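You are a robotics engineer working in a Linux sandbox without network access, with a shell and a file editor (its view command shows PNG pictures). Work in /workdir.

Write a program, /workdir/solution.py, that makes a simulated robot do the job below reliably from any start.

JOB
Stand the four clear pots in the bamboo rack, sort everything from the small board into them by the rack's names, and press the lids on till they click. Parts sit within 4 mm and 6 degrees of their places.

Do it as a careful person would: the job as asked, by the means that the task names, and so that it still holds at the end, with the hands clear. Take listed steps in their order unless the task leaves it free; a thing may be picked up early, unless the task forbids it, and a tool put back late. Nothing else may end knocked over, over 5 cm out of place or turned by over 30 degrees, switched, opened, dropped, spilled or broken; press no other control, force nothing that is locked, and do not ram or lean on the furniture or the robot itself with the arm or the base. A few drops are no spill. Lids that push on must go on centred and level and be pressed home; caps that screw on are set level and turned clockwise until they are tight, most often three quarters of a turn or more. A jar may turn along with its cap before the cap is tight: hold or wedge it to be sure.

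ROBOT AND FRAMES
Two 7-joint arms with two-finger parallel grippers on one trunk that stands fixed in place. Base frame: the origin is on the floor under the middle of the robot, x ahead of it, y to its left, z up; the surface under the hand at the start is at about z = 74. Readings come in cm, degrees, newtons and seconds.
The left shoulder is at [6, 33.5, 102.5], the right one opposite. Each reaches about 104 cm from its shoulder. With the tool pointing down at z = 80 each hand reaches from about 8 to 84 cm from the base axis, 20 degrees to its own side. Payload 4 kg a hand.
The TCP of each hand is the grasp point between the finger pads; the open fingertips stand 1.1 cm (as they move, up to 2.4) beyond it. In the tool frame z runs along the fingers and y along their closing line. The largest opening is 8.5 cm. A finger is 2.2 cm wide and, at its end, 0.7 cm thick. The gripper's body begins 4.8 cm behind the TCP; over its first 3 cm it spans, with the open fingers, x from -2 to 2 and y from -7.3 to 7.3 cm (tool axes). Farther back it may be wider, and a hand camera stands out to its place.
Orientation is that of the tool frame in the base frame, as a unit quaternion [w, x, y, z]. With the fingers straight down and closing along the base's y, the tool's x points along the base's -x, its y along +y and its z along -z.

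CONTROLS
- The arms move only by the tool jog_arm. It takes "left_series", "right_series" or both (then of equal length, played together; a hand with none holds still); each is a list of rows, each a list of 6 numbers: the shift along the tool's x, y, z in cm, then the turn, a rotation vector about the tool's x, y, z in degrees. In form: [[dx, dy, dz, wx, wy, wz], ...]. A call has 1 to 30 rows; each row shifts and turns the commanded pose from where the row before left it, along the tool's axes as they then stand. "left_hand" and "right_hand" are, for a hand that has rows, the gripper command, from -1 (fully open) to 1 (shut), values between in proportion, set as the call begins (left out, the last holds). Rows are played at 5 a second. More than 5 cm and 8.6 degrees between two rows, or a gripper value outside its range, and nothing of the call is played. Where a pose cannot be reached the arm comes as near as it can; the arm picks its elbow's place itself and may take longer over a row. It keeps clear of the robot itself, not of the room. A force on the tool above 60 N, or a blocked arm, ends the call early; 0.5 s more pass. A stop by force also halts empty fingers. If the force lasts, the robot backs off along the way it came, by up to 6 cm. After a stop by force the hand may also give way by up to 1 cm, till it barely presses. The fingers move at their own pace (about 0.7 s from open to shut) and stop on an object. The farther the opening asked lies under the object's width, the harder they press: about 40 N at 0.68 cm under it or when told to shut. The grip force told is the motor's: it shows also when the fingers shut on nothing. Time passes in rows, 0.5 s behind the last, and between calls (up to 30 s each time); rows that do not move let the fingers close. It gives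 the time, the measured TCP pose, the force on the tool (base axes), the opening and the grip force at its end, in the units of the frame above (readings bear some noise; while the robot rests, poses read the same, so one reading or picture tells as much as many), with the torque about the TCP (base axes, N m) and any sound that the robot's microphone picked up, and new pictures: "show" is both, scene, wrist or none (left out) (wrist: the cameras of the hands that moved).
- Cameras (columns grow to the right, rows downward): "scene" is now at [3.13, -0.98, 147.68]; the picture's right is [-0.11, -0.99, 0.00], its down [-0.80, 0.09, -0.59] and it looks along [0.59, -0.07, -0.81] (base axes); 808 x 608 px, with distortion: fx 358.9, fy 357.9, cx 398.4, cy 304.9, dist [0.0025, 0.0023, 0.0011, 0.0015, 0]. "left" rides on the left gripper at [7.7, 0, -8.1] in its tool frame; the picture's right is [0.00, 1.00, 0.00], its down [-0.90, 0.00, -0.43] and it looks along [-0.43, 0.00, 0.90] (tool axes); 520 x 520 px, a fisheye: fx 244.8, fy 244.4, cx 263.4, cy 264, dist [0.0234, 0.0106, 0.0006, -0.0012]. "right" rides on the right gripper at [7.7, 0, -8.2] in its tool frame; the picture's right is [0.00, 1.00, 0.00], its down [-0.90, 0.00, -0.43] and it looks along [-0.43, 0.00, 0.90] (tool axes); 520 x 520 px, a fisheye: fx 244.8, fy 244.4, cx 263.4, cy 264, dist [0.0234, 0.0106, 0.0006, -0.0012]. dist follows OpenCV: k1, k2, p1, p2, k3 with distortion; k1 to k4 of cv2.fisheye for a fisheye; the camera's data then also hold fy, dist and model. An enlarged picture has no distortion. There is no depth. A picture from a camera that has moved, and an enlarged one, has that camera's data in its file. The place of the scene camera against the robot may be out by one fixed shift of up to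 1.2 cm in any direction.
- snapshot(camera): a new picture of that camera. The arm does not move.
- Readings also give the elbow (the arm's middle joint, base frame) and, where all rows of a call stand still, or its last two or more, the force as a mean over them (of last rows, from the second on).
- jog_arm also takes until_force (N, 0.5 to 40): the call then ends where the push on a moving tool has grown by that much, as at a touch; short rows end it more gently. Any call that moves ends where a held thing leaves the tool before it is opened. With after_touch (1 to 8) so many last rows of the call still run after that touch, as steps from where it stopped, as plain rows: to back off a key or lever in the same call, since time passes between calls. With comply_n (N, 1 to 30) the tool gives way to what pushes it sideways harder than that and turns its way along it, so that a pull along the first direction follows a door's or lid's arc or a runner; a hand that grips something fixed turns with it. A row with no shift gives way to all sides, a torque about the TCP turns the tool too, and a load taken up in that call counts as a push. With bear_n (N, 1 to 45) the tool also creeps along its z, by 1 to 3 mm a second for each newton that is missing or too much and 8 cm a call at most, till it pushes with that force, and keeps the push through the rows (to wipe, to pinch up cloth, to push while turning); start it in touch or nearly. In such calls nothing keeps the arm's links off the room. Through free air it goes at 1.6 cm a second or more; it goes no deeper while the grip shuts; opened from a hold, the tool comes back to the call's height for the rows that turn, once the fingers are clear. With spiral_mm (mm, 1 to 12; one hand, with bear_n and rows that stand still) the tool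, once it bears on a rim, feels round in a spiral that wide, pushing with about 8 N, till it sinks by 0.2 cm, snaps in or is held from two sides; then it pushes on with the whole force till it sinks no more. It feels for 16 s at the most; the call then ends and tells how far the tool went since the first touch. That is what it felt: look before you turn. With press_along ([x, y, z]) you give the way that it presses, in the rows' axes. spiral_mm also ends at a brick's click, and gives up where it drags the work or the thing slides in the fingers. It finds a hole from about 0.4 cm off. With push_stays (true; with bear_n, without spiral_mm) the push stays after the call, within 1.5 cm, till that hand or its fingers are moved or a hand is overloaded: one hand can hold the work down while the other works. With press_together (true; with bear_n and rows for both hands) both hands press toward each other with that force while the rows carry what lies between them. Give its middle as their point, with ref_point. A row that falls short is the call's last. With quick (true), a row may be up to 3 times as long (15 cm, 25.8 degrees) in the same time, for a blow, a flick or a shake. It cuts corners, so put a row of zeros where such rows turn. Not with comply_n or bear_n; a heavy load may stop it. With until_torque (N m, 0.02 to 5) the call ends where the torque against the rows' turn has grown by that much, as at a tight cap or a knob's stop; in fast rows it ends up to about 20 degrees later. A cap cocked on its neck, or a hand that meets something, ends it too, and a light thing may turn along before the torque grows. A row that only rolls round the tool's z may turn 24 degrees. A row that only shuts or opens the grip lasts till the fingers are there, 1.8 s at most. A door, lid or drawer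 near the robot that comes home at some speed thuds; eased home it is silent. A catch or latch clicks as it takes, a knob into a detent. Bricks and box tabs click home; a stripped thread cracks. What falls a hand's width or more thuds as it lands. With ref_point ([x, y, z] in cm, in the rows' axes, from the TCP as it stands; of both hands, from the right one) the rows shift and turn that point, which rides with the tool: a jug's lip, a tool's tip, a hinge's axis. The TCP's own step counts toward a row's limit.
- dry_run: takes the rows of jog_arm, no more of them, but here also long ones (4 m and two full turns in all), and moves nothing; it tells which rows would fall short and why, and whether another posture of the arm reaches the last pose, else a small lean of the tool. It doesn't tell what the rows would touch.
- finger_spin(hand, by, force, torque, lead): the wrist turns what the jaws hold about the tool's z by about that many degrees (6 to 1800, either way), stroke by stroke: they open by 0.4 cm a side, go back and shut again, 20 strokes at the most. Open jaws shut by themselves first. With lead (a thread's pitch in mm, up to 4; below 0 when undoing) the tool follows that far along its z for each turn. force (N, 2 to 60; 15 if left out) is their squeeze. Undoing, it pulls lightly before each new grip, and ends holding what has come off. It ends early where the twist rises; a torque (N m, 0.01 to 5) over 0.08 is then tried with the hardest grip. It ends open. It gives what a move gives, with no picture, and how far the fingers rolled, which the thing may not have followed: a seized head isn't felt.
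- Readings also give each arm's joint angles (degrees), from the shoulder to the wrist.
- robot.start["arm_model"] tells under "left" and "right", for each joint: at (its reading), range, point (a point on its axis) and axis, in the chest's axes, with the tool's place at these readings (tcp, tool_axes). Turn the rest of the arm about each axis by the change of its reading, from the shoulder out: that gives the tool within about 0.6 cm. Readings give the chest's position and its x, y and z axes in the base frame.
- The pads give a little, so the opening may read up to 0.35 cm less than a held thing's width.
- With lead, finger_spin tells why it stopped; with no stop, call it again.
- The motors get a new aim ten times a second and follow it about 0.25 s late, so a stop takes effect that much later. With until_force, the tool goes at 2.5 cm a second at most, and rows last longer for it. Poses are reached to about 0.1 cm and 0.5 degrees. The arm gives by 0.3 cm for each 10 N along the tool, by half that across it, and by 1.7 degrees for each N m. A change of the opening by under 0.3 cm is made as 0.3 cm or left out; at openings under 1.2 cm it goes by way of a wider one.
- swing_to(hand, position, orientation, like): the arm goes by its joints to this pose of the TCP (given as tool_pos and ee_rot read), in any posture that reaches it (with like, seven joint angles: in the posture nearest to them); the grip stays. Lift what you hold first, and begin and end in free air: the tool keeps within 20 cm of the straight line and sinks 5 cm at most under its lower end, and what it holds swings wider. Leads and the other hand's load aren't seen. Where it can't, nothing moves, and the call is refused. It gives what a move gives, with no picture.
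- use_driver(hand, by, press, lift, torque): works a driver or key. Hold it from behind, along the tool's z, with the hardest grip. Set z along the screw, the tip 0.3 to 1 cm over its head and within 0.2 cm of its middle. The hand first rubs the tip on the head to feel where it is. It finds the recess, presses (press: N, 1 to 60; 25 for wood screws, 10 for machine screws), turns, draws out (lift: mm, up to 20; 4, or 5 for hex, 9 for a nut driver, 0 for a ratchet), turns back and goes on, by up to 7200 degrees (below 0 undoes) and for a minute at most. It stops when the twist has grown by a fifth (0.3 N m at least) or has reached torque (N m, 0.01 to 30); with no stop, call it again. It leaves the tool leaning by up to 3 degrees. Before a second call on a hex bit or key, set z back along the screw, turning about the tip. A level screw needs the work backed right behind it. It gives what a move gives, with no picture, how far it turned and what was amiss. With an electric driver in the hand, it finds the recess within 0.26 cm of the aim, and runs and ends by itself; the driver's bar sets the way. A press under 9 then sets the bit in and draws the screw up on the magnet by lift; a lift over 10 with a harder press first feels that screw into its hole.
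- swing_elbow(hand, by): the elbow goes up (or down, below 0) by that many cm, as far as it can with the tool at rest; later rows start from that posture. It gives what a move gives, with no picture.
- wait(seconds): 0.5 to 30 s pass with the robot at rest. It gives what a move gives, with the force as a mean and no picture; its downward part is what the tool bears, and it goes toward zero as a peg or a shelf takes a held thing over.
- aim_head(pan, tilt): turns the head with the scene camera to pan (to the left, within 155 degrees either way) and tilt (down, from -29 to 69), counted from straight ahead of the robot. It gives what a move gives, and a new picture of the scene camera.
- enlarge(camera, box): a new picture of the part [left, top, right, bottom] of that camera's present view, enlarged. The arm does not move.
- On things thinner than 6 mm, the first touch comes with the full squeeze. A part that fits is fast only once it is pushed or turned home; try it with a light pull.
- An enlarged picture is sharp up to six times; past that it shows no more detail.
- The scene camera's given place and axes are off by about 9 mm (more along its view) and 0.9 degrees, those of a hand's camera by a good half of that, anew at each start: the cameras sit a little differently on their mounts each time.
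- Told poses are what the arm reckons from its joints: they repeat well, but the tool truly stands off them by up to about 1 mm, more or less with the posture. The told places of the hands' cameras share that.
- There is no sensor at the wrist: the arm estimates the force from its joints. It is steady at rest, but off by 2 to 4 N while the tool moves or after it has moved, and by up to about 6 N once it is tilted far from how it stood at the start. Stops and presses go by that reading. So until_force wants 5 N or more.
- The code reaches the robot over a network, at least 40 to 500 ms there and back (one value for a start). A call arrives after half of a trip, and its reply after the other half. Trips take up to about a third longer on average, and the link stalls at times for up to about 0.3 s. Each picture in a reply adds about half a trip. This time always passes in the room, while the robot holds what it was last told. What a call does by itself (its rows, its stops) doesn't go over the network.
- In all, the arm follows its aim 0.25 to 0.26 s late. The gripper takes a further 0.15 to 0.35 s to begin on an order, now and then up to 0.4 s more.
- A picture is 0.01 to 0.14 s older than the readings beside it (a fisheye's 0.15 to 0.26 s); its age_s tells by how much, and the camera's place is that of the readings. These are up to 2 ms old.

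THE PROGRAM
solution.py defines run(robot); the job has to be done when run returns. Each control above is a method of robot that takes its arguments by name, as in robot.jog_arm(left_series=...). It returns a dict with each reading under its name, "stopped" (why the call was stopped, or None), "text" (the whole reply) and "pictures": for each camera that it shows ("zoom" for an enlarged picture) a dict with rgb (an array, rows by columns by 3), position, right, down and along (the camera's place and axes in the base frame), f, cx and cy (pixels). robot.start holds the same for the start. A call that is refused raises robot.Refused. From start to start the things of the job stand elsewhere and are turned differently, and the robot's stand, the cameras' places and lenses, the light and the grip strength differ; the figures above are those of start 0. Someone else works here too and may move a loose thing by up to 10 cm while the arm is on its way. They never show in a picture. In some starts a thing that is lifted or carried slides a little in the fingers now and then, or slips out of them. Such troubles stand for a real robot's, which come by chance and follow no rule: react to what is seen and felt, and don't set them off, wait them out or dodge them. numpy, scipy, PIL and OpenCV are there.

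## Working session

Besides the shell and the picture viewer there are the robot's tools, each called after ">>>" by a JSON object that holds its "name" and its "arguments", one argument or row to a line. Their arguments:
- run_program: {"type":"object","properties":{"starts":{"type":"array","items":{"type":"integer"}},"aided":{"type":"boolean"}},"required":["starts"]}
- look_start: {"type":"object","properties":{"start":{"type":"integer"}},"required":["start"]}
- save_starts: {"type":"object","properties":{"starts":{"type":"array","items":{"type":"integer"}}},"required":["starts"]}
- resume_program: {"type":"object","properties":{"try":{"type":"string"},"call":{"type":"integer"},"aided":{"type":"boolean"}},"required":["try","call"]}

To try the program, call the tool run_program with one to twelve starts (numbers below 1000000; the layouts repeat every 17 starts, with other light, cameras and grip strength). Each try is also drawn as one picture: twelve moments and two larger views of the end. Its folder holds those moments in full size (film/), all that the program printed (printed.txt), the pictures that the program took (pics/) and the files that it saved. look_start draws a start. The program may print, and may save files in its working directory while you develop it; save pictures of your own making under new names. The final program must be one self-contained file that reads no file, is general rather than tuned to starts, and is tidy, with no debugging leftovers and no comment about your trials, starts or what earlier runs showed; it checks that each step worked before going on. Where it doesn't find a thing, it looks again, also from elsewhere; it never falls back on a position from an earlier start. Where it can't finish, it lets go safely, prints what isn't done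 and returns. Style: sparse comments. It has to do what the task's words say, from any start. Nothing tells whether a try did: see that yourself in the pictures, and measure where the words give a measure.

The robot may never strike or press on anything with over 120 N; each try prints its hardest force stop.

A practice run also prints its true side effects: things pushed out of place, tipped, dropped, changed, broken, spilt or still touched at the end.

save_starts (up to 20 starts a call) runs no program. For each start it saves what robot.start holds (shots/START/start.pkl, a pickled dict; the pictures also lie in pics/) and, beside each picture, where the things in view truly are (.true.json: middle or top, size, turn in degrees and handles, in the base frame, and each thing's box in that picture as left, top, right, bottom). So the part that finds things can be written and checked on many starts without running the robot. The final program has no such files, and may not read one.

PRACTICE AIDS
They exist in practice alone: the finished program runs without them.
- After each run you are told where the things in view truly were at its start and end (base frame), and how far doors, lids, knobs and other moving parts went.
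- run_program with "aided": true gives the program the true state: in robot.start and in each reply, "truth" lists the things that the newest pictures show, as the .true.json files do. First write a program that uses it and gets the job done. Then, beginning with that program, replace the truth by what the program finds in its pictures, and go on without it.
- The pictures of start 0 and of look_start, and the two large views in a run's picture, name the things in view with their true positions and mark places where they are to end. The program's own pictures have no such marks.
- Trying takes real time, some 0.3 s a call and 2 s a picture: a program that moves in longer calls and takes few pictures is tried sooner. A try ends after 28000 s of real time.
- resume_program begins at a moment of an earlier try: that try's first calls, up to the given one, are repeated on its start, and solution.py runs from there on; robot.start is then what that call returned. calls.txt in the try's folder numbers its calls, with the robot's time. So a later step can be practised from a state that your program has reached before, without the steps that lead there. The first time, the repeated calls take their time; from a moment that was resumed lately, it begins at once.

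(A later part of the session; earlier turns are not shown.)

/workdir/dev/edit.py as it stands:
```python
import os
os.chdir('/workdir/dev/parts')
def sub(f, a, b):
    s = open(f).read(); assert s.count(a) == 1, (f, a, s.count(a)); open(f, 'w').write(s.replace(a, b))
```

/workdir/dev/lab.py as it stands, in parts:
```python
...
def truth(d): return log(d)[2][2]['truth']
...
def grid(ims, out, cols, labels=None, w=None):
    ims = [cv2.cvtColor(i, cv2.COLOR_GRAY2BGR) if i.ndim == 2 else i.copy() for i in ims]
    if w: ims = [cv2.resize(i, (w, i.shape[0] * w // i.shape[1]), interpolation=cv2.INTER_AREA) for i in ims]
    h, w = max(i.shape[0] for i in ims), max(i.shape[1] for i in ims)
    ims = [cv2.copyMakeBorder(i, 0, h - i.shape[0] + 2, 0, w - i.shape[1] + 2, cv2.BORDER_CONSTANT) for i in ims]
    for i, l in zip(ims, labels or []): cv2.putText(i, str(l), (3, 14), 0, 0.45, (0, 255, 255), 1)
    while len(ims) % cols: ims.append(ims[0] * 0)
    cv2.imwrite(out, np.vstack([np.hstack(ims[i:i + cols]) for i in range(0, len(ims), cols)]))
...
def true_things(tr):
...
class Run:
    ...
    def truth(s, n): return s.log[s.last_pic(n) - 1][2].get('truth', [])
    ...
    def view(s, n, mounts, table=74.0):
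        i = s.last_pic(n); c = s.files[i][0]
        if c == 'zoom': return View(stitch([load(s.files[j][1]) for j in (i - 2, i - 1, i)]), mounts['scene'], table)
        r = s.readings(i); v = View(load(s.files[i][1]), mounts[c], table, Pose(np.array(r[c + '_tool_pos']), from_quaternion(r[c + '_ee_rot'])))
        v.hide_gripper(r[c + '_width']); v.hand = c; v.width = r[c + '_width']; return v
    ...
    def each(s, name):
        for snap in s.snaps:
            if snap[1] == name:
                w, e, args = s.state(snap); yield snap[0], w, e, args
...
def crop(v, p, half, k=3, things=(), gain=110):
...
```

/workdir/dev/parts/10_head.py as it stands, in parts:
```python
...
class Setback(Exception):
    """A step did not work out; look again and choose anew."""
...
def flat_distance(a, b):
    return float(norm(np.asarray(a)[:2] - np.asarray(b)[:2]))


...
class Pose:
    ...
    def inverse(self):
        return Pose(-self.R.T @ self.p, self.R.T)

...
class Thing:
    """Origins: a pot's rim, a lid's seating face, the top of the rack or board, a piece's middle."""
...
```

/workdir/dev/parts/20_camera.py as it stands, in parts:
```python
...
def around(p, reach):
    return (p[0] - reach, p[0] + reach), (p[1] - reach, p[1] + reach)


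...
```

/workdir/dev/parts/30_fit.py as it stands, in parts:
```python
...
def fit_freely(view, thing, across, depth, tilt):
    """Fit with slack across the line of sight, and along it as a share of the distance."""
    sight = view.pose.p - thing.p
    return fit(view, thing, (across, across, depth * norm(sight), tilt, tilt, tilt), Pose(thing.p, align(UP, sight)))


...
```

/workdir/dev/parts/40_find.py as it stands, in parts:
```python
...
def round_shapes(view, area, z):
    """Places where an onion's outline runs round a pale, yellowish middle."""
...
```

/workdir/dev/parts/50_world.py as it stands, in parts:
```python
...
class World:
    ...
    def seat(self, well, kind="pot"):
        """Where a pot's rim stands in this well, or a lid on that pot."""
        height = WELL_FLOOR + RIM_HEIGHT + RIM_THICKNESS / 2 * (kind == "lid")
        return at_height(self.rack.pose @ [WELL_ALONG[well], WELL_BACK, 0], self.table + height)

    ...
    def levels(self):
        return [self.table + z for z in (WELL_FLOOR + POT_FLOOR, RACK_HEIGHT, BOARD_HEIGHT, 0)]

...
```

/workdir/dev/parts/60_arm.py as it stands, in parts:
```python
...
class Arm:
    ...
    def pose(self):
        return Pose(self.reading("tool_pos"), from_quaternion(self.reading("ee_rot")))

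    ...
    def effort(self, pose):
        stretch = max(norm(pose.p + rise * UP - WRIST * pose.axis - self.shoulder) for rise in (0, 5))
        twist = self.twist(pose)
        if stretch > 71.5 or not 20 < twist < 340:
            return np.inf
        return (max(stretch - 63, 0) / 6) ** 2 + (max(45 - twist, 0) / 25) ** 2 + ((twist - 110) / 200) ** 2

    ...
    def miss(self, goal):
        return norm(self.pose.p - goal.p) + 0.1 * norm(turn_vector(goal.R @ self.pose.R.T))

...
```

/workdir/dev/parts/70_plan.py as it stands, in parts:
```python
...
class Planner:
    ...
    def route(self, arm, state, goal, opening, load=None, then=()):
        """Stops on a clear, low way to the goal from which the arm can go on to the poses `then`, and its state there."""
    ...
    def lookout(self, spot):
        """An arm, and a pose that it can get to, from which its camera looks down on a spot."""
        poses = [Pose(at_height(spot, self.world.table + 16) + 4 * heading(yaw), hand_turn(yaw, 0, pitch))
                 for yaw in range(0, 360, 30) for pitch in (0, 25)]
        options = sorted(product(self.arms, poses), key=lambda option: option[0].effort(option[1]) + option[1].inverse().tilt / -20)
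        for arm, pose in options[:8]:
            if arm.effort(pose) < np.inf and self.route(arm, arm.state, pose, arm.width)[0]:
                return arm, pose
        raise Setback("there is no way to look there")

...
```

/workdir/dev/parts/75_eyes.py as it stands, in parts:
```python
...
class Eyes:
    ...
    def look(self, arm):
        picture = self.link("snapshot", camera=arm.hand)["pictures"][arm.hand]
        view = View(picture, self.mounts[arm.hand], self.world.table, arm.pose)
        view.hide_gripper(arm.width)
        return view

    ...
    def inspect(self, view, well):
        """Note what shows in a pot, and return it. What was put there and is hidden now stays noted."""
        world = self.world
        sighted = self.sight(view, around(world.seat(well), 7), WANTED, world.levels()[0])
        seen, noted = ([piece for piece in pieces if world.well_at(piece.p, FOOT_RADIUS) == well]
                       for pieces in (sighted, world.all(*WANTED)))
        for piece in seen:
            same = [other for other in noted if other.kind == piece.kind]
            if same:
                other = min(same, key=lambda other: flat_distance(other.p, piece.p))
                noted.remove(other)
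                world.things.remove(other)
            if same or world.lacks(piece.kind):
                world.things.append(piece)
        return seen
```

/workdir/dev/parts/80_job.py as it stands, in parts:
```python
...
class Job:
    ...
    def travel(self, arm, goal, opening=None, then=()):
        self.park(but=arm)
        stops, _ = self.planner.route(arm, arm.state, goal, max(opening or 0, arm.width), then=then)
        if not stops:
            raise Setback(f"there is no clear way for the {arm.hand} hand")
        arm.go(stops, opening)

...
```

```bash
cd /workdir/dev; cat parts/80_job.py; cat devwrap.py build.sh sumr.py
```

```text
# ---------------------------------------------------------------- the job

class Job:
    def __init__(self, robot):
        self.link, self.world = Link(robot), World()
        self.arms = [Arm(self.link, hand) for hand in HANDS]
        self.eyes, self.planner = Eyes(self.link, self.world), Planner(self.world, self.arms)
        self.wells, self.closed, self.failures = {}, set(), Counter()

    def run(self):
        self.prepare()
        stage = "pot"
        while True:
            task = next((task for task in self.undone() if self.ready(*task) and self.failures[task] < TRIES), None)
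            try:
                if stage != stage_of(task):
                    stage = stage_of(task)
                    self.survey()
                elif task:
                    self.do(*task)
                else:
                    return
            except Setback as setback:
                print(f"Setback: {setback}.")
                self.failures[task] += 1
                self.recover()

    def undone(self):
        """What is left, in order, as pairs of kind and well."""
        world = self.world
        return ([("pot", well) for well in WELLS if not world.at(well, "pot")]
                + [(kind, self.wells[kind]) for kind, count in WANTED.items() if self.wells[kind] not in self.closed
                   and len(world.at(self.wells[kind], kind)) < max(count, len(world.all(kind)))]
                + [("lid", well) for well in WELLS if well not in self.closed])

    def ready(self, kind, well):
        strays = [piece for piece in self.world.at(well, *WANTED) if self.wells[piece.kind] != well]
        return next(task for task in self.undone() if task[1] == well) == (kind, well) and not (kind == "lid" and strays)

    def report(self):
        if not self.wells:
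            return ["everything"]
        names = {well: name for name, well in self.wells.items()}
        return [f"sorting the {kind}" if kind in WANTED else f"the {kind} for {names[well]}" for kind, well in self.undone()]

    # ------------------------------------------------------------ getting about

    def prepare(self):
        for arm in self.arms:
            arm.swing(Pose(np.array(WAY_HOME[arm.hand], float), arm.home.R))
            arm.go([arm.home])
        self.learn_cameras(self.eyes.survey())
        self.world.things = []
        self.wells = read_labels(self.eyes.survey(), self.world.rack)

    def learn_cameras(self, overview):
        """Look at the pots and the rack from several sides, to find how each camera sits on its mount."""
        world, views = self.world, [overview]
        for arm in self.arms:
            for across, height, yaw, roll, pitch in (22, 19, 40, 0, 0), (11, 16, 95, 15, 0), (2, 19, 185, 0, 0), (-4, 18, 120, 0, 20):
                p = [world.rack.p[0] - 14, world.rack.p[1] / 2 + arm.side * across, world.table + height]
                with suppress(Setback):
                    self.travel(arm, Pose(np.array(p), hand_turn(arm.side * yaw, arm.side * roll, pitch)))
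                    views.append(self.eyes.look(arm))
        self.park()
        world.table += calibrate(views, [world.filled_rack(), *world.all("pot")], self.eyes.mounts)[0]

    def travel(self, arm, goal, opening=None, then=()):
        self.park(but=arm)
        stops, _ = self.planner.route(arm, arm.state, goal, max(opening or 0, arm.width), then=then)
        if not stops:
            raise Setback(f"there is no clear way for the {arm.hand} hand")
        arm.go(stops, opening)

    def park(self, but=None):
        for arm in self.arms:
            if arm is not but and arm.miss(arm.home) > 2:
                stops, _ = self.planner.route(arm, arm.state, arm.home, arm.width)
                arm.go(stops or [arm.pose.shifted(-HOVER * arm.pose.axis), arm.home])
                if np.abs(arm.state[1] - HOME[arm.hand][2]).max() > 12:
                    arm.swing(arm.home)

    def survey(self):
        self.park()
        self.eyes.survey()

    def search(self, kind):
        """Look for a missing thing with the hand cameras: in the open pots, then all over the table."""
        world = self.world
        pots = [well for well in WELLS if kind in WANTED and world.at(well, "pot") and not world.at(well, "lid")]
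        spots = [(well, world.seat(well)) for well in pots] + [(None, spot) for spot in product((44, 70), (36, 12, -12, -36))]
        for well, spot in spots:
            with suppress(Setback):
                arm, pose = self.planner.lookout(spot)
                self.travel(arm, pose)
                view = self.eyes.look(arm)
                if well is None:
                    world.things += [thing for thing in self.eyes.sight(view, around(spot, 18), [kind]) if world.is_new(thing)][:1]
                else:
                    self.eyes.inspect(view, well)
            if not world.lacks(kind):
                return
        raise Setback(f"no further {kind} is in sight")

    def recover(self):
        for arm in self.arms:
            for step in self.put_aside, self.put_down:
                if arm.load:
                    with suppress(Setback):
                        step(arm)
            if arm.miss(arm.home) > 2:
                with suppress(Setback):
                    self.withdraw(arm, max(arm.width, arm.asked))
        with suppress(Setback):
            self.survey()

    # ------------------------------------------------------------ steps

    def do(self, kind, well):
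        thing = self.thing_for(kind, well)
        if not thing:
            return self.search(kind)
        spots = self.planner.spots_in(well, kind)
        plan = self.planner.choose(thing, spots)
        if not plan or plan[1].cost > 4:
            halfway = self.planner.resting_spots(thing)
            relay = self.planner.choose(thing, halfway)
            if not plan or relay and relay[1].cost < plan[1].cost - 3:
                self.failures[kind, well] += 0.5
                return self.put_aside(self.take(thing, halfway, relay))
        arm = self.take(thing, spots, plan)
        for tries_left in 2, 1, 0:
            try:
                {"pot": self.stand_pot, "lid": self.press_lid}.get(kind, self.sort_piece)(arm, well)
                break
            except Setback as setback:
                if not (arm.load and tries_left):
                    raise
                print(f"Setback: {setback}.")
        self.failures[kind, well] /= 2

    def thing_for(self, kind, well):
        world = self.world
        wells = [task[1] for task in self.undone() if task[0] == kind]
        loose = [thing for thing in world.all(kind) if world.well_of(thing) != well] if kind in WANTED else \
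                [thing for thing in world.all(kind) if world.well_of(thing) in (None, *wells)]
        nearest = min(loose, key=lambda thing: flat_distance(thing.p, world.seat(well)), default=None)
        if kind in WANTED or not nearest or flat_distance(nearest.p, world.seat(well)) < 2 * LID_RADIUS:
            return nearest
        costs = [[flat_distance(thing.p, world.seat(other)) ** 2 - 1e5 * (other == well) for thing in loose] for other in wells]
        return loose[dict(zip(*optimize.linear_sum_assignment(costs)))[wells.index(well)]]

    def take(self, thing, spots, plan):
        for _ in range(3):
            if not plan:
                self.eyes.dismiss(thing)
                raise Setback(f"there is no way to take the {thing.kind}")
            arm, grasp = plan
            self.travel(arm, grasp.hover, grasp.opening, [grasp.pose])
            self.eyes.locate(self.eyes.look(arm), thing)
            plan = self.planner.choose(thing, spots, [arm])
            if plan and arm.miss(plan[1].hover) < 3.5:
                grasp = plan[1]
                break
        else:
            raise Setback(f"the {thing.kind} does not stay put")
        arm.go([grasp.hover], grasp.opening)
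        self.planner.tried.append(grasp.pose)
        if arm.feel(grasp.pose) > 0.8:
            raise Setback(f"the fingers met something on their way to the {thing.kind}")
        if thing.kind in WANTED:
            arm.squeeze(grasp.width, 6)
        else:
            arm.jog([STILL] * 6, 0)
        if not arm.holds() or not -0.9 < arm.width - grasp.width < 0.6:
            arm.let_go(grasp.opening)
            raise Setback(f"the fingers did not get hold of the {thing.kind}")
        arm.load = Load.of(thing, replace(grasp, pose=arm.pose, width=arm.width))
        self.world.things.remove(thing)
        return arm

    def carry(self, arm, spots):
        """Bring the load over one of the spots; returns the pose that leaves it there."""
        delivery = self.planner.delivery(arm, arm.state, arm.load, spots)
        if not delivery:
            raise Setback(f"there is no way to carry the {arm.load.thing.kind}")
        placing, stops = delivery
        arm.go(stops[:1])
        arm.go(stops[1:])
        return placing.pose

    def line_up(self, arm, well):
        """Hold a pot or lid level right over its seat; returns the pose that seats it."""
        load, kind = arm.load, arm.load.thing.kind
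        bottom = Pose(-height_of(kind) * UP)
        self.carry(arm, self.planner.spots_in(well, kind))
        for _ in range(4):
            view = self.eyes.look(arm)
            self.eyes.check_grip(view, load)
            seat, held = self.eyes.find_seat(view, well, load) + bottom.p, arm.pose @ load.grip @ bottom
            level = held.tilt < (4 if kind == "pot" else 2)
            R = held.R if level and kind == "pot" else align(held.axis, UP) @ held.R
            goal = Pose(seat, R) @ (load.grip @ bottom).inverse()
            arm.go([self.planner.above(load, goal)])
            if level and flat_distance(held.p, seat) < 0.3:
                return goal
        raise Setback(f"the {kind} does not line up")

    def lower(self, arm, goal, allowed):
        """Go down to the goal; a touch more than `allowed` above it is a setback."""
        if arm.feel(goal.shifted(-0.4 * UP)) > allowed + 0.4:
            arm.go([self.planner.above(arm.load, goal)])
            raise Setback(f"the {arm.load.thing.kind} meets something above its place")

    def release(self, arm):
        """Let go and back off; returns the thing where it was left."""
        thing, opening = arm.load.thing, arm.load.release
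        thing.pose = arm.pose @ arm.load.grip
        if thing.kind in WANTED:
            thing.pose = Pose(at_height(thing.p, self.world.ground(thing.p) + height_of(thing.kind)), about_z(bearing(thing.pose.R[:, 0])))
        self.world.things.append(thing)
        self.withdraw(arm, opening)
        return thing

    def withdraw(self, arm, opening):
        arm.let_go(opening)
        arm.go([arm.pose.raised_to(min(arm.pose.p[2] + HOVER, self.world.table + 15))])

    def put_aside(self, arm):
        goal = self.carry(arm, self.planner.resting_spots(arm.load.thing))
        arm.feel(goal.shifted(-0.3 * UP))
        self.release(arm)

    def put_down(self, arm):
        p = (arm.pose @ arm.load.grip).p
        arm.feel(arm.pose.shifted((self.world.ground(p) + height_of(arm.load.thing.kind) - p[2]) * UP))
        self.release(arm)

    def confirm(self, arm, thing, well):
        view = self.eyes.look(arm)
        self.eyes.check_rack(view)
        self.eyes.locate(view, thing)
        if self.world.well_of(thing) != well:
            raise Setback(f"the {thing.kind} does not sit in its place")

    def stand_pot(self, arm, well):
        self.lower(arm, self.line_up(arm, well), 0.7)
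        self.confirm(arm, self.release(arm), well)

    def sort_piece(self, arm, well):
        kind = arm.load.thing.kind
        goal, before = self.carry(arm, self.planner.spots_in(well, kind)), self.world.seat(well)
        goal = goal.shifted(self.eyes.find_seat(self.eyes.look(arm), well, arm.load) - before)
        arm.go([self.planner.above(arm.load, goal)])
        self.lower(arm, goal.shifted(0.4 * UP), 2.0)
        self.release(arm)
        if kind not in [piece.kind for piece in self.eyes.inspect(self.eyes.look(arm), well)]:
            raise Setback(f"the {kind} does not show in its pot")

    def press_lid(self, arm, well):
        held = arm.pose @ arm.load.grip
        self.link.snapped = False
        if norm(held.p - self.world.seat(well, "lid")) > 0.3 or held.tilt > 2:
            self.lower(arm, self.line_up(arm, well), 0.7)
        down = (-UP @ arm.pose.R).tolist()
        for press in {"bear_n": 20}, {"bear_n": 32}, {"bear_n": 45}, {"bear_n": 45, "spiral_mm": 4}:
            if not self.link.snapped:
                arm.jog([STILL] * 10, press_along=down, **press)
        if self.link.snapped:
            self.closed.add(well)
        self.confirm(arm, self.release(arm), well)
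        if well not in self.closed:
            raise Setback("the lid did not click")


def stage_of(task):
    return task and ("piece" if task[0] in WANTED else task[0])


def run(robot):
    job = Job(robot)
    try:
        job.run()
    except Setback as setback:
        print(f"Setback: {setback}.")
    left = job.report()
    print(f"Not done: {', '.join(left)}." if left else "The pots stand in the rack, filled and closed.")


# ======================= development wrapper (not part of the final program)
import pickle, time, traceback, functools
np.set_printoptions(precision=2, suppress=True, linewidth=200)
LOG, NOTES, SNAPS = [], [], []
def note(*a):
    NOTES.append(f'[{len(LOG)}] ' + ' '.join(str(x) for x in a))
def _d(x):
    if isinstance(x, Thing): return f'{x.kind}@{x.p}' + (f'tilt{x.pose.tilt:.0f}' if x.kind in ('pot', 'lid') else f'yaw{bearing(x.pose.R[:, 0]):.0f}')
    if isinstance(x, Pose):
        y, l = yaw_and_lean(x.R); return f'{x.p}y{y:.0f}' + (f'r{l[0]:.0f}p{l[1]:.0f}' if norm(l) > 1 else '')
    if isinstance(x, Option): return f'<c{x.cost:.1f} {_d(x.pose)} o{x.opening:.1f}>'
    if isinstance(x, Arm): return x.hand
    if isinstance(x, Load): return f'load({x.thing.kind} {x.grip.p})'
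    if isinstance(x, (list, tuple)): return '(' + ', '.join(_d(y) for y in x) + ')'
    if isinstance(x, np.ndarray): return str(x) if x.size < 8 else '..'
    if isinstance(x, float): return f'{x:.2f}'
    if isinstance(x, View): return 'view'
    return str(x)
_call = Link.__call__
def _logged(self, control, **k):
    entry = [control, k, None]; LOG.append(entry)
    r = _call(self, control, **k)
    entry[2] = {a: ({c: {x: y for x, y in p.items() if x != 'rgb'} for c, p in b.items()} if a == 'pictures' else b) for a, b in r.items()}
    if r.get('heard'): note('HEARD', r['heard'])
    if r.get('stopped') and 'until_force' not in k: note('STOPPED', r['stopped'][:150])
    if 'out of reach' in r['text']: note('REACH', [l for l in r['text'].split('\n') if 'out of reach' in l][0][:300])
    return r
Link.__call__ = _logged
def _true(link, kind, p):
    for n, k, r in LOG[::-1]:
        if r and r.get('pictures'):
            ts = [t for t in r.get('truth', []) if {'pot': t['name'] == 'prep pot', 'lid': 'pot lid' in t['name'], 'rack': 'rack' in t['name']}.get(kind, kind in t['name'])]
            if not ts: return ''
            t = min(ts, key=lambda t: flat_distance(t['centre'], p))
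            return f"err{p[:2] - np.array(t['centre'][:2])} z{t['centre'][2]} t{t['tilt']}"
def _wrap(cls, name, after=None, snap=False):
    f = getattr(cls, name)
    @functools.wraps(f)
    def g(self, *a, **k):
        if snap:
            w = JOB.world
            SNAPS.append((len(LOG), name, pickle.dumps(dict(table=w.table, area=w.area, mounts={n: (m.error, m.gain) for n, m in JOB.eyes.mounts.items()},
                things=[(t.kind, t.p, t.pose.R) for t in [w.rack, w.board, *w.sheets, *w.things] if t],
                args=[(x.kind, x.p, x.pose.R) if isinstance(x, Thing) else (x.thing.kind, x.grip.p, x.grip.R) if isinstance(x, Load) else x for x in a if not isinstance(x, (View, Arm, list))]))))
        before = _d([x for x in a if not isinstance(x, View)])
        try: out = f(self, *a, **k)
        except Setback as e:
            note(name, before, 'SETBACK', e); raise
        note(name, before, '->', _d(out) if out is not None else '', after(self, out, *a) if after else '')
        return out
    setattr(cls, name, g)
_arm = lambda s, o, *a: f"at {_d(s.pose)} w{s.width:.2f} gf{s.reading('gripper_force'):.0f} F{s.reading('wrist_force')} {'stop' if s.link.readings.get('stopped') else ''}"
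_wrap(Arm, 'feel', _arm); _wrap(Arm, 'squeeze', _arm)
_wrap(Planner, 'choose', snap=True); _wrap(Job, 'carry', lambda s, o, arm, *a: _arm(arm, o) + f" j{arm.state[1].round()}")
_wrap(Eyes, 'survey', lambda s, o: f'table {s.world.table:.2f} ' + '; '.join(f'{_d(t)} {_true(s.link, t.kind, t.p)}' for t in [s.world.rack] + s.world.things), True)
_wrap(Eyes, 'locate', lambda s, o, v, t: f'{_d(t)} {_true(s.link, t.kind, t.p)}', True)
_wrap(Eyes, 'check_grip', lambda s, o, v, l: f"{_d(Thing(l.thing.kind, v.tool @ l.grip))} {_true(s.link, l.thing.kind, (v.tool @ l.grip).p)}", True)
_wrap(Eyes, 'find_seat', lambda s, o, *a: f"rack {_true(s.link, 'rack', s.world.rack.p)} pot {_true(s.link, 'pot', o)}", True)
_wrap(Eyes, 'inspect', lambda s, o, v, w, *a: '; '.join(f'{_d(t)} {_true(s.link, t.kind, t.p)}' for t in s.world.at(w, *WANTED)), True)
_wrap(Job, 'learn_cameras', lambda s, o, *a: {n: m.error for n, m in s.eyes.mounts.items()})
_wrap(Job, 'do')
_init = Job.__init__
def _job(self, robot):
    global JOB; JOB = self; _init(self, robot)
Job.__init__ = _job
_run = run
def run(robot):
    t0 = time.time()
    try: _run(robot)
    except Exception: print(traceback.format_exc()[-900:])
    finally:
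        print(f"calls {len(LOG)} t={JOB.link.readings['t']} real {time.time() - t0:.0f}s cpu {time.process_time():.0f}s")
        if type(robot).__name__ != 'Replay':
            open('notes.txt', 'w').write('\n'.join(NOTES) + '\n')
            pickle.dump(LOG, open('log.pkl', 'wb')); pickle.dump(SNAPS, open('snaps.pkl', 'wb'))
            pickle.dump({k: v for k, v in robot.start.items() if k != 'pictures'}, open('start.pkl', 'wb'))
#!/bin/bash
cd /workdir/dev
if [ "$1" = final ]; then cat parts/*.py > ../solution.py; else cat parts/*.py devwrap.py > ../solution.py; fi
python -m py_compile ../solution.py && wc -l ../solution.py
from lab import *
import re
for r in runs(*sys.argv[1:]):
    N=open(r.d+'/notes.txt').read().split('\n')
    print('==',r.name,len(r.log),'calls')
    ins=[(n,w) for n,w,e,a in r.each('inspect') if a[0]==0]
    if ins and r.truth(ins[-1][0]):
        n,w=ins[-1]; s=w.seat(0)
        print('  onions',[f'r{flat_distance(u.p,s):.1f}/{bearing(u.p-s):.0f}/z{u.p[2]}' for u in true_things(r.truth(n)) if u.kind=='onion'])
    presses=[]; 
    for n,k,x in r.log:
        if 'bear_n' in k: presses.append(f"{k['bear_n']}{'s' if 'spiral_mm' in k else ''}{'!' if x and x.get('heard') else ''}")
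    lid=[re.search(r'-> (\S+)',l).group(1) for i,l in enumerate(N) if ' feel ' in l and i and 'find_seat' in N[i-1] and 'load(lid' in N[i-1]]
    pot=[re.search(r'-> (\S+)',l).group(1) for i,l in enumerate(N) if ' feel ' in l and i and 'find_seat' in N[i-1] and 'load(pot' in N[i-1]]
    pc=[re.search(r'-> (\S+)',l).group(1) for i,l in enumerate(N) if ' feel ' in l and i and 'find_seat' in N[i-1] and not re.search('load.(pot|lid)',N[i-1])]
    print('  presses',' '.join(presses),'| lid',' '.join(lid),'| pot',' '.join(pot),'| pieces',' '.join(pc))
    for l in N:
        if ('SETBACK' in l and ' do ' in l) or 'REACH' in l or ('HEARD' in l and 'snap' not in l) or ('STOPPED' in l and 'row 3' not in l and 'it sank' not in l): print('  ',l[:170])
```

```bash
cd /workdir/dev; cat lab.py; cat t29.py; python t29.py '018*' 2>&1 | tail -40
```

```text
import glob, json, pickle, os, sys
import numpy as np, cv2
np.set_printoptions(precision=2, suppress=True, linewidth=170)
def source(upto='99'):
    return ''.join(open(f).read() for f in sorted(glob.glob('/workdir/dev/parts/*.py')) if os.path.basename(f)[:2] <= upto)
for f in sorted(glob.glob('/workdir/dev/parts/*.py')):
    exec(compile(open(f).read(), f, 'exec'))
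def load(path):
    p = json.load(open(path[:-4] + '.json')); p['rgb'] = cv2.imread(path)[..., ::-1].copy(); return p
SURVEYS = sorted(glob.glob('/workdir/runs/01[012]_start*'), key=lambda d: int(d.split('start')[1]) % 17)
def name(d): return d.split('start')[1]
def log(d): return pickle.load(open(d + '/log.pkl', 'rb'))
def truth(d): return log(d)[2][2]['truth']
def scene(d, mount=None):
    return View(stitch([load(f) for f in sorted(glob.glob(d + '/pics/*_zoom.png'))[:3]]), mount or Mount(), 74.0)
def show(rgb, k=110):
    return np.clip(rgb * k, 0, 255).astype(np.uint8)[..., ::-1].copy()
def up(img): return np.ascontiguousarray(img[::-1, ::-1])
def grid(ims, out, cols, labels=None, w=None):
    ims = [cv2.cvtColor(i, cv2.COLOR_GRAY2BGR) if i.ndim == 2 else i.copy() for i in ims]
    if w: ims = [cv2.resize(i, (w, i.shape[0] * w // i.shape[1]), interpolation=cv2.INTER_AREA) for i in ims]
    h, w = max(i.shape[0] for i in ims), max(i.shape[1] for i in ims)
    ims = [cv2.copyMakeBorder(i, 0, h - i.shape[0] + 2, 0, w - i.shape[1] + 2, cv2.BORDER_CONSTANT) for i in ims]
    for i, l in zip(ims, labels or []): cv2.putText(i, str(l), (3, 14), 0, 0.45, (0, 255, 255), 1)
    while len(ims) % cols: ims.append(ims[0] * 0)
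    cv2.imwrite(out, np.vstack([np.hstack(ims[i:i + cols]) for i in range(0, len(ims), cols)]))
def hand_views(d, mounts, only=None):
    out = []; last = None
    for i, (n, k, r) in enumerate(log(d)):
        if 'left_tool_pos' in r: last = r
        if n == 'snapshot' and k['camera'] in HANDS:
            h = k['camera']; f = min(glob.glob(f'{d}/pics/*_{h}.png'), key=lambda f: np.linalg.norm(np.array(json.load(open(f[:-4] + '.json'))['position']) - r['pictures'][h]['position']))
            v = View(load(f), mounts[h], 74.0, Pose(np.array(last[h + '_tool_pos']), from_quaternion(last[h + '_ee_rot'])))
            v.hide_gripper(last[h + '_width']); v.file = f; out.append(v)
    return out
def true_things(tr):
    out = []
    for t in tr:
        c = np.array(t['centre'])
        if 'pizza' in t['name'] or not any(k in t['name'] for k in ('pot', 'rack', *WANTED)): continue
        if t['name'] == 'prep pot': out.append(Thing('pot', Pose(at_height(c, t['foot_top_z'][0] + RIM_HEIGHT))))
        elif 'rack' in t['name']: out.append(Thing('rack', Pose(at_height(c, 76), about_z(t['yaw']))))
        elif 'lid' in t['name']: out.append(Thing('lid', Pose(at_height(c, t['foot_top_z'][0] + PLUG_DEPTH))))
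        else: out.append(Thing([k for k in WANTED if k in t['name']][0], Pose(c, about_z(t['yaw'] + 45))))
    return out
def draw(view, things, im=None, colour=(0, 0, 255), k=1):
    im = show(view.rgb) if im is None else im
    for t in things:
        if t.kind in ('jalapeno', 'thyme', 'scallion'):
            pts = [rectangle(HALF_SIZE[t.kind][:2], 0.4)[0]]
        else: pts = [o[0] for o in outlines(t, t.pose.inverse() @ view.pose.p)]
        for q in view.project(t.pose @ np.vstack(pts)):
            cv2.circle(im, tuple(int(round(v)) for v in (q + .5) * k - .5), 0 if k == 1 else 1, colour, -1)
    return im
def calibrated(d):
    ms, th = pickle.load(open('/workdir/dev/cal.pkl', 'rb'))[d]
    return {n: Mount(e, g) for n, (e, g) in ms.items()}, [Thing(k, Pose(p, R)) for k, p, R in th]
class Run:
    def __init__(s, d):
        s.d = d = d if d.startswith('/') else glob.glob('/workdir/runs/' + d)[0]
        s.name = os.path.basename(d).replace('_start', 's')
        s.log = pickle.load(open(d + '/log.pkl', 'rb')); s.snaps = [(n, f, pickle.loads(b)) for n, f, b in pickle.load(open(d + '/snaps.pkl', 'rb'))]
        files = {c: sorted(glob.glob(f'{d}/pics/*_{c}.png'), key=lambda f: int(os.path.basename(f).split('_')[0]))[c != 'zoom':] for c in ('left', 'right', 'scene', 'zoom')}
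        s.files = {}
        for i, (n, k, r) in enumerate(s.log):
            for c in (r or {}).get('pictures', {}): s.files[i + 1] = (c, files[c].pop(0))
    def last_pic(s, n): return max(i for i in s.files if i <= n)
    def readings(s, n): return next(r for _, _, r in s.log[:n][::-1] if r and 'left_tool_pos' in r)
    def truth(s, n): return s.log[s.last_pic(n) - 1][2].get('truth', [])
    def picture(s, n): return load(s.files[s.last_pic(n)][1])
    def view(s, n, mounts, table=74.0):
        i = s.last_pic(n); c = s.files[i][0]
        if c == 'zoom': return View(stitch([load(s.files[j][1]) for j in (i - 2, i - 1, i)]), mounts['scene'], table)
        r = s.readings(i); v = View(load(s.files[i][1]), mounts[c], table, Pose(np.array(r[c + '_tool_pos']), from_quaternion(r[c + '_ee_rot'])))
        v.hide_gripper(r[c + '_width']); v.hand = c; v.width = r[c + '_width']; return v
    def state(s, snap):
        n, f, b = snap; w = World(); w.table, w.area = b['table'], b['area']
        for k, p, R in b['things']:
            t = Thing(k, Pose(p, R))
            if k in ('rack', 'board'): setattr(w, k, t)
            elif k == 'sheet': w.sheets.append(t)
            else: w.things.append(t)
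        e = Eyes(None, w); e.mounts = {c: Mount(er.copy(), g) for c, (er, g) in b['mounts'].items()}
        return w, e, b['args']
    def each(s, name):
        for snap in s.snaps:
            if snap[1] == name:
                w, e, args = s.state(snap); yield snap[0], w, e, args
def runs(*pats): return [Run(d) for p in pats for d in sorted(glob.glob('/workdir/runs/' + p)) if os.path.exists(d + '/snaps.pkl')]
def crop(v, p, half, k=3, things=(), gain=110):
    c = np.clip(v.project(np.array([p]))[0].round().astype(int), 0, v.rgb.shape[1::-1]); o = c - half
    im = cv2.warpAffine(v.rgb, np.array([[k, 0, (.5 - o[0]) * k - .5], [0, k, (.5 - o[1]) * k - .5]], float), (2 * half * k,) * 2, flags=cv2.INTER_CUBIC)
    im = show(im, gain)
    for ts, col in things:
        for t in ts:
            pts = [rectangle(HALF_SIZE[t.kind][:2], 0.4)[0]] if t.kind in ('jalapeno', 'thyme', 'scallion') else [x[0] for x in outlines(t, t.pose.inverse() @ v.pose.p)]
            for q in v.project(t.pose @ np.vstack(pts)): cv2.circle(im, tuple(int(round(x)) for x in (q - o + .5) * k - .5), 1, col, -1)
    return im
def scatter(pts, u, v, size=420):
    """pts: list of (x, y, colour, cross)"""
    im = np.full((size, size, 3), 255, np.uint8); P = np.array([p[:2] for p in pts], float); lo, hi = np.nanmin(P, 0), np.nanmax(P, 0); lo, hi = lo - .06 * (hi - lo), hi + .06 * (hi - lo)
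    f = lambda x, y: (int((x - lo[0]) / (hi[0] - lo[0]) * size), int(size - (y - lo[1]) / (hi[1] - lo[1]) * size))
    for ax in 0, 1:
        st = min((s for s in (.01, .02, .05, .1, .2, .5, 1, 2, 5, 10) if (hi - lo)[ax] / s < 9), default=10)
        for t in np.arange(np.ceil(lo[ax] / st) * st, hi[ax], st):
            a, b = (f(t, lo[1]), f(t, hi[1])) if ax == 0 else (f(lo[0], t), f(hi[0], t)); cv2.line(im, a, b, (220, 220, 220)); cv2.putText(im, f'{t:.2g}' if abs(t) > 1e-9 else '0', (a[0] + 1, a[1] - 3), 0, .35, (0, 0, 0))
    for x, y, c, cross in pts:
        if np.isfinite(x + y): cv2.drawMarker(im, f(x, y), c, cv2.MARKER_TILTED_CROSS, 6) if cross else cv2.circle(im, f(x, y), 2, c, -1)
    cv2.putText(im, f'x {u}  y {v}', (120, 14), 0, .5, (0, 0, 0)); return im
# measured onion heights in pots
from lab import *
for r in runs(*sys.argv[1:]):
    for n,w,e,a in r.each('inspect'):
        if a[0]!=0: continue
        v=r.view(n,e.mounts,w.table); s=w.seat(0)
        T=[u for u in true_things(r.truth(n)) if u.kind=='onion' and flat_distance(u.p,s)<5]
        G=[g for g in find_pieces(v,around(s,7),w.levels()[0],[]) if flat_distance(g.p,s)<4]
        print(r.name,n,'true',[str((u.p-s).round(1)) for u in T],'seen',[f'{g.kind[0]}{(g.p-s).round(1)} {g.support[0]:.2f}' for g in G if g.kind=='onion'])
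018s17 105 true ['[ 2.6 -0.5 -3.3]'] seen []
018s17 128 true ['[-0.3  2.4 -3.2]', '[ 2.6 -0.5 -3.3]'] seen ['o[ 2.4 -0.7 -3. ] 0.82', 'o[-0.4  2.2 -3.3] 0.74']
018s17 145 true ['[-0.4  2.3 -3.2]', '[-0.7 -1.9 -3.1]', '[ 2.5 -0.6 -3.3]'] seen ['o[-0.6  2.2 -3.3] 0.79', 'o[ 2.3 -0.6 -3.3] 0.71', 'o[-0.9 -1.8 -3.3] 0.68']
018s18 106 true ['[-0.1 -2.5 -3.4]'] seen ['o[ 0.1 -2.4 -3.5] 0.62']
018s18 121 true ['[ 1.5  1.3 -3.5]', '[-0.1 -2.6 -3.4]'] seen ['o[-0.1 -2.7 -2.6] 0.78', 'o[ 1.7  1.2 -3.3] 0.77']
018s18 136 true ['[-1.7  0.4 -3.5]', '[ 1.6  1.4 -3.5]', '[-0.1 -2.5 -3.4]'] seen ['o[ 1.7  1.1 -3.1] 0.83', 'o[-1.6  0.3 -3.4] 0.82', 'o[ 0.1 -2.6 -3.3] 0.82']
018s20 108 true ['[ 2.5  0.7 -3.3]'] seen ['o[ 2.3  0.6 -3.2] 0.74']
018s20 123 true ['[-0.4 -2.2 -3.3]', '[ 2.3  0.7 -3.3]'] seen ['o[ 2.2  0.6 -3.4] 0.71', 'o[-0.5 -2.2 -3.5] 0.61']
018s20 138 true ['[-1.   1.2 -3.3]', '[-0.4 -2.1 -3.3]', '[ 2.3  0.8 -3.3]'] seen ['o[-1.1  1.2 -3.4] 0.84', 'o[ 2.3  0.6 -3.1] 0.74', 'o[-0.4 -2.2 -3.3] 0.73']
018s21 106 true ['[ 1.6  1.8 -3.3]'] seen ['o[ 1.5  1.7 -3.2] 0.79']
018s21 121 true ['[ 0.8 -1.5 -3.3]', '[ 1.4  2.  -3.3]'] seen ['o[ 1.5  2.  -3.4] 0.77', 'o[ 0.8 -1.3 -3.6] 0.76']
018s21 136 true ['[-1.5  0.8 -3.3]', '[ 0.9 -1.6 -3.3]', '[ 1.6  1.9 -3.3]'] seen ['o[ 1.  -1.4 -3.2] 0.88', 'o[-1.4  0.9 -3.3] 0.86', 'o[ 1.7  2.  -3.2] 0.77']
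018s22 109 true ['[ 1.6 -1.4 -3.3]'] seen []
018s22 132 true ['[ 1.9 -1.5 -3.3]', '[-1.9 -1.1 -3.3]'] seen ['o[ 1.8 -1.4 -3.2] 0.92', 'o[-1.8 -1.  -3.2] 0.72']
018s22 147 true ['[ 1.4  1.6 -3.2]', '[ 1.8 -1.7 -3.3]', '[-1.8 -0.9 -3.3]'] seen ['o[ 1.2  1.8 -3.4] 0.79', 'o[ 1.7 -1.7 -3.3] 0.75', 'o[-1.9 -0.9 -3.4] 0.70']
018s28 106 true ['[ 1.6  1.5 -3.1]'] seen ['o[ 1.3  1.5 -3.1] 0.76']
018s28 121 true ['[ 0.9 -1.6 -3.1]', '[ 1.4  1.8 -3.1]'] seen ['o[ 0.8 -1.6 -3.3] 0.75', 'o[ 1.3  1.9 -3.4] 0.71']
018s28 136 true ['[-1.6  1.  -3. ]', '[ 0.7 -1.6 -3.1]', '[ 1.5  1.8 -3.1]'] seen ['o[ 0.7 -1.5 -3.1] 0.89', 'o[ 1.5  1.9 -3.2] 0.83', 'o[-1.7  1.2 -3.2] 0.78']
```

```bash
cd /workdir; grep -n -B8 -A3 "SETBACK" runs/018_start20/notes.txt | cut -c1-260 | head -40; echo; grep -n -B8 -A1 "SETBACK" runs/018_start28/notes.txt | cut -c1-260 | head -40
```

```text
72-[135] feel ([67.66 10.04 80.11]y135) -> -0.02 at [67.66 10.05 80.09]y135 w3.13 gf12 F[1.1 1.9 0.2] 
73-[138] inspect (0) -> (onion@[67.24 10.42 76.6 ]yaw-0, onion@[70.54  9.97 76.6 ]yaw-0, onion@[67.88  7.14 76.6 ]yaw-0) onion@[67.24 10.42 76.6 ]yaw-0 err[-0.06 -0.08] z76.6 t0; onion@[70.54  9.97 76.6 ]yaw-0 err[-0.06 -0.13] z76.6 t0; onion@[67.88  7.14 76.6
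74-[138] do (onion, 0) ->  
75-[138] choose (jalapeno@[55.67 27.01 76.4 ]yaw85, ..) -> (left, <c0.9 [55.67 27.01 78.13]y85 o3.9>) 
76-[140] locate (jalapeno@[55.67 27.01 76.4 ]yaw85) ->  jalapeno@[55.64 26.95 76.4 ]yaw90 err[0.14 0.05] z76.4 t0
77-[140] choose (jalapeno@[55.64 26.95 76.4 ]yaw90, .., (left)) -> (left, <c0.9 [55.64 26.95 78.13]y90 o3.9>) 
78-[142] feel ([55.64 26.95 78.13]y90) -> -0.08 at [55.7  26.98 78.05]y90 w3.93 gf0 F[ 0.  -0.2 -1.4] 
79-[147] squeeze (2.00, 6) ->  at [55.69 27.01 78.06]y90 w0.88 gf0 F[ 0.1  1.1 -2.2] 
80:[148] do (jalapeno, 1) SETBACK the fingers did not get hold of the jalapeno
81-[155] survey () -> view table 74.00 rack@[66.7  -5.85 76.  ]yaw-92 err[-0.1   0.05] z75.0 t0; pot@[68.46  9.32 79.9 ]tilt0 err[-0.04  0.02] z77.3 t0; pot@[68.18 -0.71 79.9 ]tilt0 err[-0.02  0.09] z77.3 t0; pot@[ 67.84 -10.97  79.9 ]tilt0 err[0.04 0.03] z77.
82-[155] choose (jalapeno@[60.   32.66 76.4 ]yaw85, ..) -> (left, <c0.9 [60.   32.66 78.13]y85 o3.9>) 
83-[157] locate (jalapeno@[60.   32.66 76.4 ]yaw85) ->  jalapeno@[60.1  32.46 76.4 ]yaw85 err[ 0.2  -0.04] z76.4 t0

82-[145] feel ([42.97  7.7  75.79]y75) -> 0.14 at [42.99  7.59 75.93]y75 w6.08 gf8 F[-0.8  0.8  5.3] 
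83-[147] do (jalapeno, 1) ->  
84-[147] choose (jalapeno@[43.08  7.89 74.84]yaw155, ..) -> (right, <c0.0 [43.08  7.89 76.42]y-25 o3.9>) 
85-[150] locate (jalapeno@[43.08  7.89 74.84]yaw155) ->  jalapeno@[43.05  7.95 74.84]yaw-25 err[-0.05  0.05] z75.1 t64
86-[150] choose (jalapeno@[43.05  7.95 74.84]yaw-25, .., (right)) -> (right, <c0.0 [43.05  7.95 76.42]y-25 o3.9>) 
87-[152] feel ([43.05  7.95 76.42]y-25) -> 0.05 at [43.04  7.97 76.47]y-25 w3.89 gf0 F[ 0.8  0.8 -0.8] 
88-[154] squeeze (2.00, 6) ->  at [43.05  7.98 76.5 ]y-25 w1.96 gf21 F[ 0.8  0.9 -0.6] 
89-[155] STOPPED stopped in row 3 (right hand): the held thing left the tool; the commanded pose is now the measured one
90:[157] carry (right, ..) SETBACK the jalapeno slipped out of the fingers
91:[157] do (jalapeno, 1) SETBACK the jalapeno slipped out of the fingers
92-[164] survey () -> view table 73.84 rack@[ 57.48 -12.56  75.84]yaw-92 err[-0.12  0.14] z75.0 t0; pot@[59.3   2.8  79.74]tilt0 err[0.1 0.1] z77.3 t0; pot@[59.   -7.43 79.74]tilt0 err[-0.    0.17] z77.3 t0; pot@[ 58.28 -17.68  79.74]tilt0 err[-0.12  0.12] z77
```

```bash
cd /workdir/dev; cat > t30.py <<'EOF'
from lab import *
ims=[]
for pat,N in (('018_start17',105),('018_start22',109),('018_start18',106),('018_start20',108)):
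    r=Run(pat)
    for n,w,e,a in r.each('inspect'):
        if n!=N: continue
        v=r.view(n,e.mounts,w.table); s=w.seat(0)
        T=[u for u in true_things(r.truth(n)) if u.kind=='onion' and flat_distance(u.p,s)<5]
        G=[pose for lift in (0,1.4,2.8) for pose in round_shapes(v,around(s,7),w.levels()[0]+lift)]
        print(pat,[ (g.p-T[0].p).round(1) for g in G])
        for g in [T[0].pose]+G:
            f=fit_freely(v,Thing('onion',g),0.2,0.03,0); print('   ',(f.pose.p-T[0].p).round(1),round(f.support,2),round(f.shown,2))
        ims.append(crop(v,T[0].p,70,3)); 
grid(ims,'m0.png',2)
EOF
python t30.py
```

```text
018_start17 [array([1.2, 4.9, 0. ]), array([-0.4,  0.1,  0. ]), array([-5.4,  4.7,  0. ]), array([-9.4,  2.9,  0. ]), array([0.8, 0.3, 0. ]), array([-8. ,  2.5,  0. ]), array([-4.6,  3.9,  1.4]), array([1.6, 4.1, 1.4]), array([ 0.6, -0.3,  1.4]), array([-6.8,  2.7,  1.4]), array([-4.4, -6.5,  1.4]), array([ 1. , -0.7,  2.8]), array([-3.8,  3.3,  2.8]), array([2. , 3.1, 2.8]), array([-5.6,  2.1,  2.8])]
    [-0.2 -0.   0.2] 0.48 1.0
    [ 1.   5.1 -0.4] 0.45 0.88
    [-0.2  0.   0.1] 0.49 1.0
    [-5.3  4.1  0.8] 0.44 0.83
    [-9.7  3.  -0. ] 0.32 0.65
    [ 0.6  0.3 -0.4] 0.29 1.0
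    [-7.8  2.7  0.2] 0.46 0.75
    [-4.9  3.8  1.4] 0.48 0.81
    [1.3 4.2 1.1] 0.38 0.85
    [ 0.8 -0.6  2.3] 0.48 1.0
    [-6.8  3.   1.1] 0.35 0.96
    [-4.5 -6.3  1.5] 0.37 1.0
    [ 0.9 -0.6  2.6] 0.49 1.0
    [-4.1  3.4  2.6] 0.48 0.75
    [1.9 3.2 2.6] 0.34 0.85
    [-5.   1.9  3.1] 0.45 0.81
018_start22 [array([-0., -0.,  0.]), array([-5.2,  5.8,  0. ]), array([3. , 4.6, 0. ]), array([-3.6,  4.4,  1.4]), array([ 0.4, -0.4,  1.4]), array([3. , 3.8, 1.4]), array([-2.6,  4. ,  2.8]), array([ 1. , -1.2,  2.8]), array([3. , 2.8, 2.8])]
    [-0.1 -0.  -0.1] 0.54 1.0
    [-0.1 -0.  -0.1] 0.57 1.0
    [-5.3  5.9 -0.3] 0.3 1.0
    [ 2.8  4.7 -0.2] 0.34 0.88
    [-3.8  4.8  1.1] 0.38 0.92
    [ 0.2 -0.4  0.8] 0.47 1.0
    [2.8 3.6 1.4] 0.38 0.85
    [-2.6  4.1  2.7] 0.47 0.77
    [ 0.9 -1.3  3. ] 0.44 1.0
    [2.9 2.7 2.7] 0.38 0.81
018_start18 [array([0.1, 0.1, 0.1]), array([-5.7,  1.3,  0.1]), array([-1.7,  6.9,  0.1]), array([1.9, 6.9, 0.1]), array([ 0.1, -0.5,  1.5]), array([-1.5,  5.7,  1.5]), array([-5.1,  0.7,  1.5]), array([1.5, 5.9, 1.5]), array([ 0.3, -1.3,  2.9]), array([-1.3,  4.7,  2.9]), array([1.3, 4.7, 2.9]), array([-4.5,  0.1,  2.9])]
    [0.2 0.  0. ] 0.63 1.0
    [ 0.2  0.1 -0.1] 0.62 1.0
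    [-5.7  1.4 -0.6] 0.42 1.0
    [-1.6  7.1  0.3] 0.36 0.71
    [2.  6.9 0.1] 0.38 0.65
    [ 0.2 -0.4  0.8] 0.53 1.0
    [-1.6  5.8  1.6] 0.42 0.69
    [-4.8  0.6  1.1] 0.37 0.94
    [1.3 6.  1.7] 0.44 0.77
    [ 0.1 -1.4  2.9] 0.6 1.0
    [-1.3  5.2  2.4] 0.43 0.73
    [1.4 4.9 2.8] 0.38 0.71
    [-4.5  0.3  2.4] 0.46 0.83
018_start20 [array([-0.1, -0.1,  0. ]), array([1.9, 3.1, 0. ]), array([-0.5, -0.3,  1.4]), array([-0.7, -0.7,  2.8])]
    [-0.2 -0.1  0.1] 0.73 1.0
    [-0.2 -0.1  0.1] 0.74 1.0
    [ 1.6  3.3 -0.3] 0.2 0.71
    [-0.2 -0.2  0.3] 0.73 1.0
    [-0.6 -0.5  2.7] 0.32 1.0
```

View /workdir/dev/m0.png

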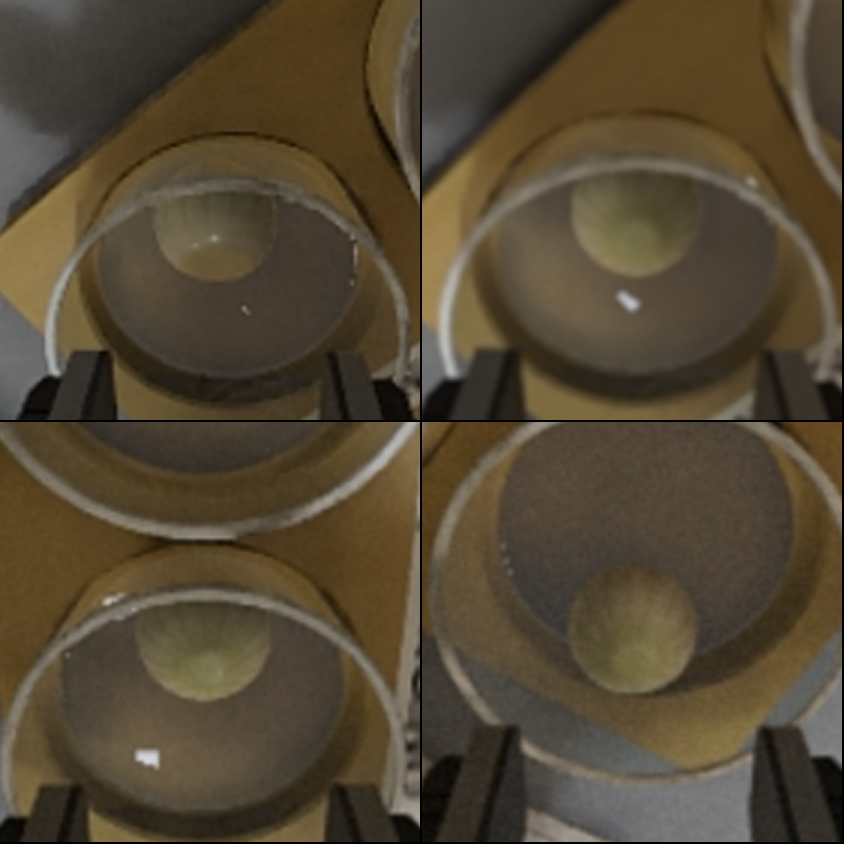

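```bash
cd /workdir/dev; python - <<'EOF'
from edit import *
sub('70_plan.py', '''        options = sorted(product(self.arms, poses), key=lambda option: option[0].effort(option[1]) + option[1].inverse().tilt / -20)
        for arm, pose in options[:8]:
            if arm.effort(pose) < np.inf and self.route(arm, arm.state, pose, arm.width)[0]:
''', '''        options = [(arm.effort(pose) + 0.03 * arm.miss(pose) + (180 - pose.tilt) / 20, arm, pose) for arm, pose in product(self.arms, poses)]
        for cost, arm, pose in sorted(options, key=lambda option: option[0])[:8]:
            if cost < np.inf and self.route(arm, arm.state, pose, arm.width)[0]:
''')
sub('80_job.py', '''    def search(self, kind):
''', '''    def peer(self, spot):
        arm, pose = self.planner.lookout(spot)
        self.travel(arm, pose)
        return self.eyes.look(arm)

    def search(self, kind):
''')
sub('80_job.py', '''                arm, pose = self.planner.lookout(spot)
                self.travel(arm, pose)
                view = self.eyes.look(arm)
                if well is None:
''', '''                view = self.peer(spot)
                if well is None:
''')
sub('80_job.py', '''        if kind not in [piece.kind for piece in self.eyes.inspect(self.eyes.look(arm), well)]:
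            raise Setback(f"the {kind} does not show in its pot")
''', '''        if kind not in self.eyes.inspect(self.eyes.look(arm), well):
            if kind not in self.eyes.inspect(self.peer(self.world.seat(well)), well):
                raise Setback(f"the {kind} does not show in its pot")
''')
sub('75_eyes.py', '''"""Note what shows in a pot, and return it. What was put there and is hidden now stays noted."""''', '''"""Note what shows in a pot, and return its kinds. What was put there and is hidden now stays noted."""''')
sub('75_eyes.py', '''                world.things.append(piece)
        return seen''', '''                world.things.append(piece)
        return [piece.kind for piece in seen]''')
EOF
./build.sh
```

```text
1820 ../solution.py
```

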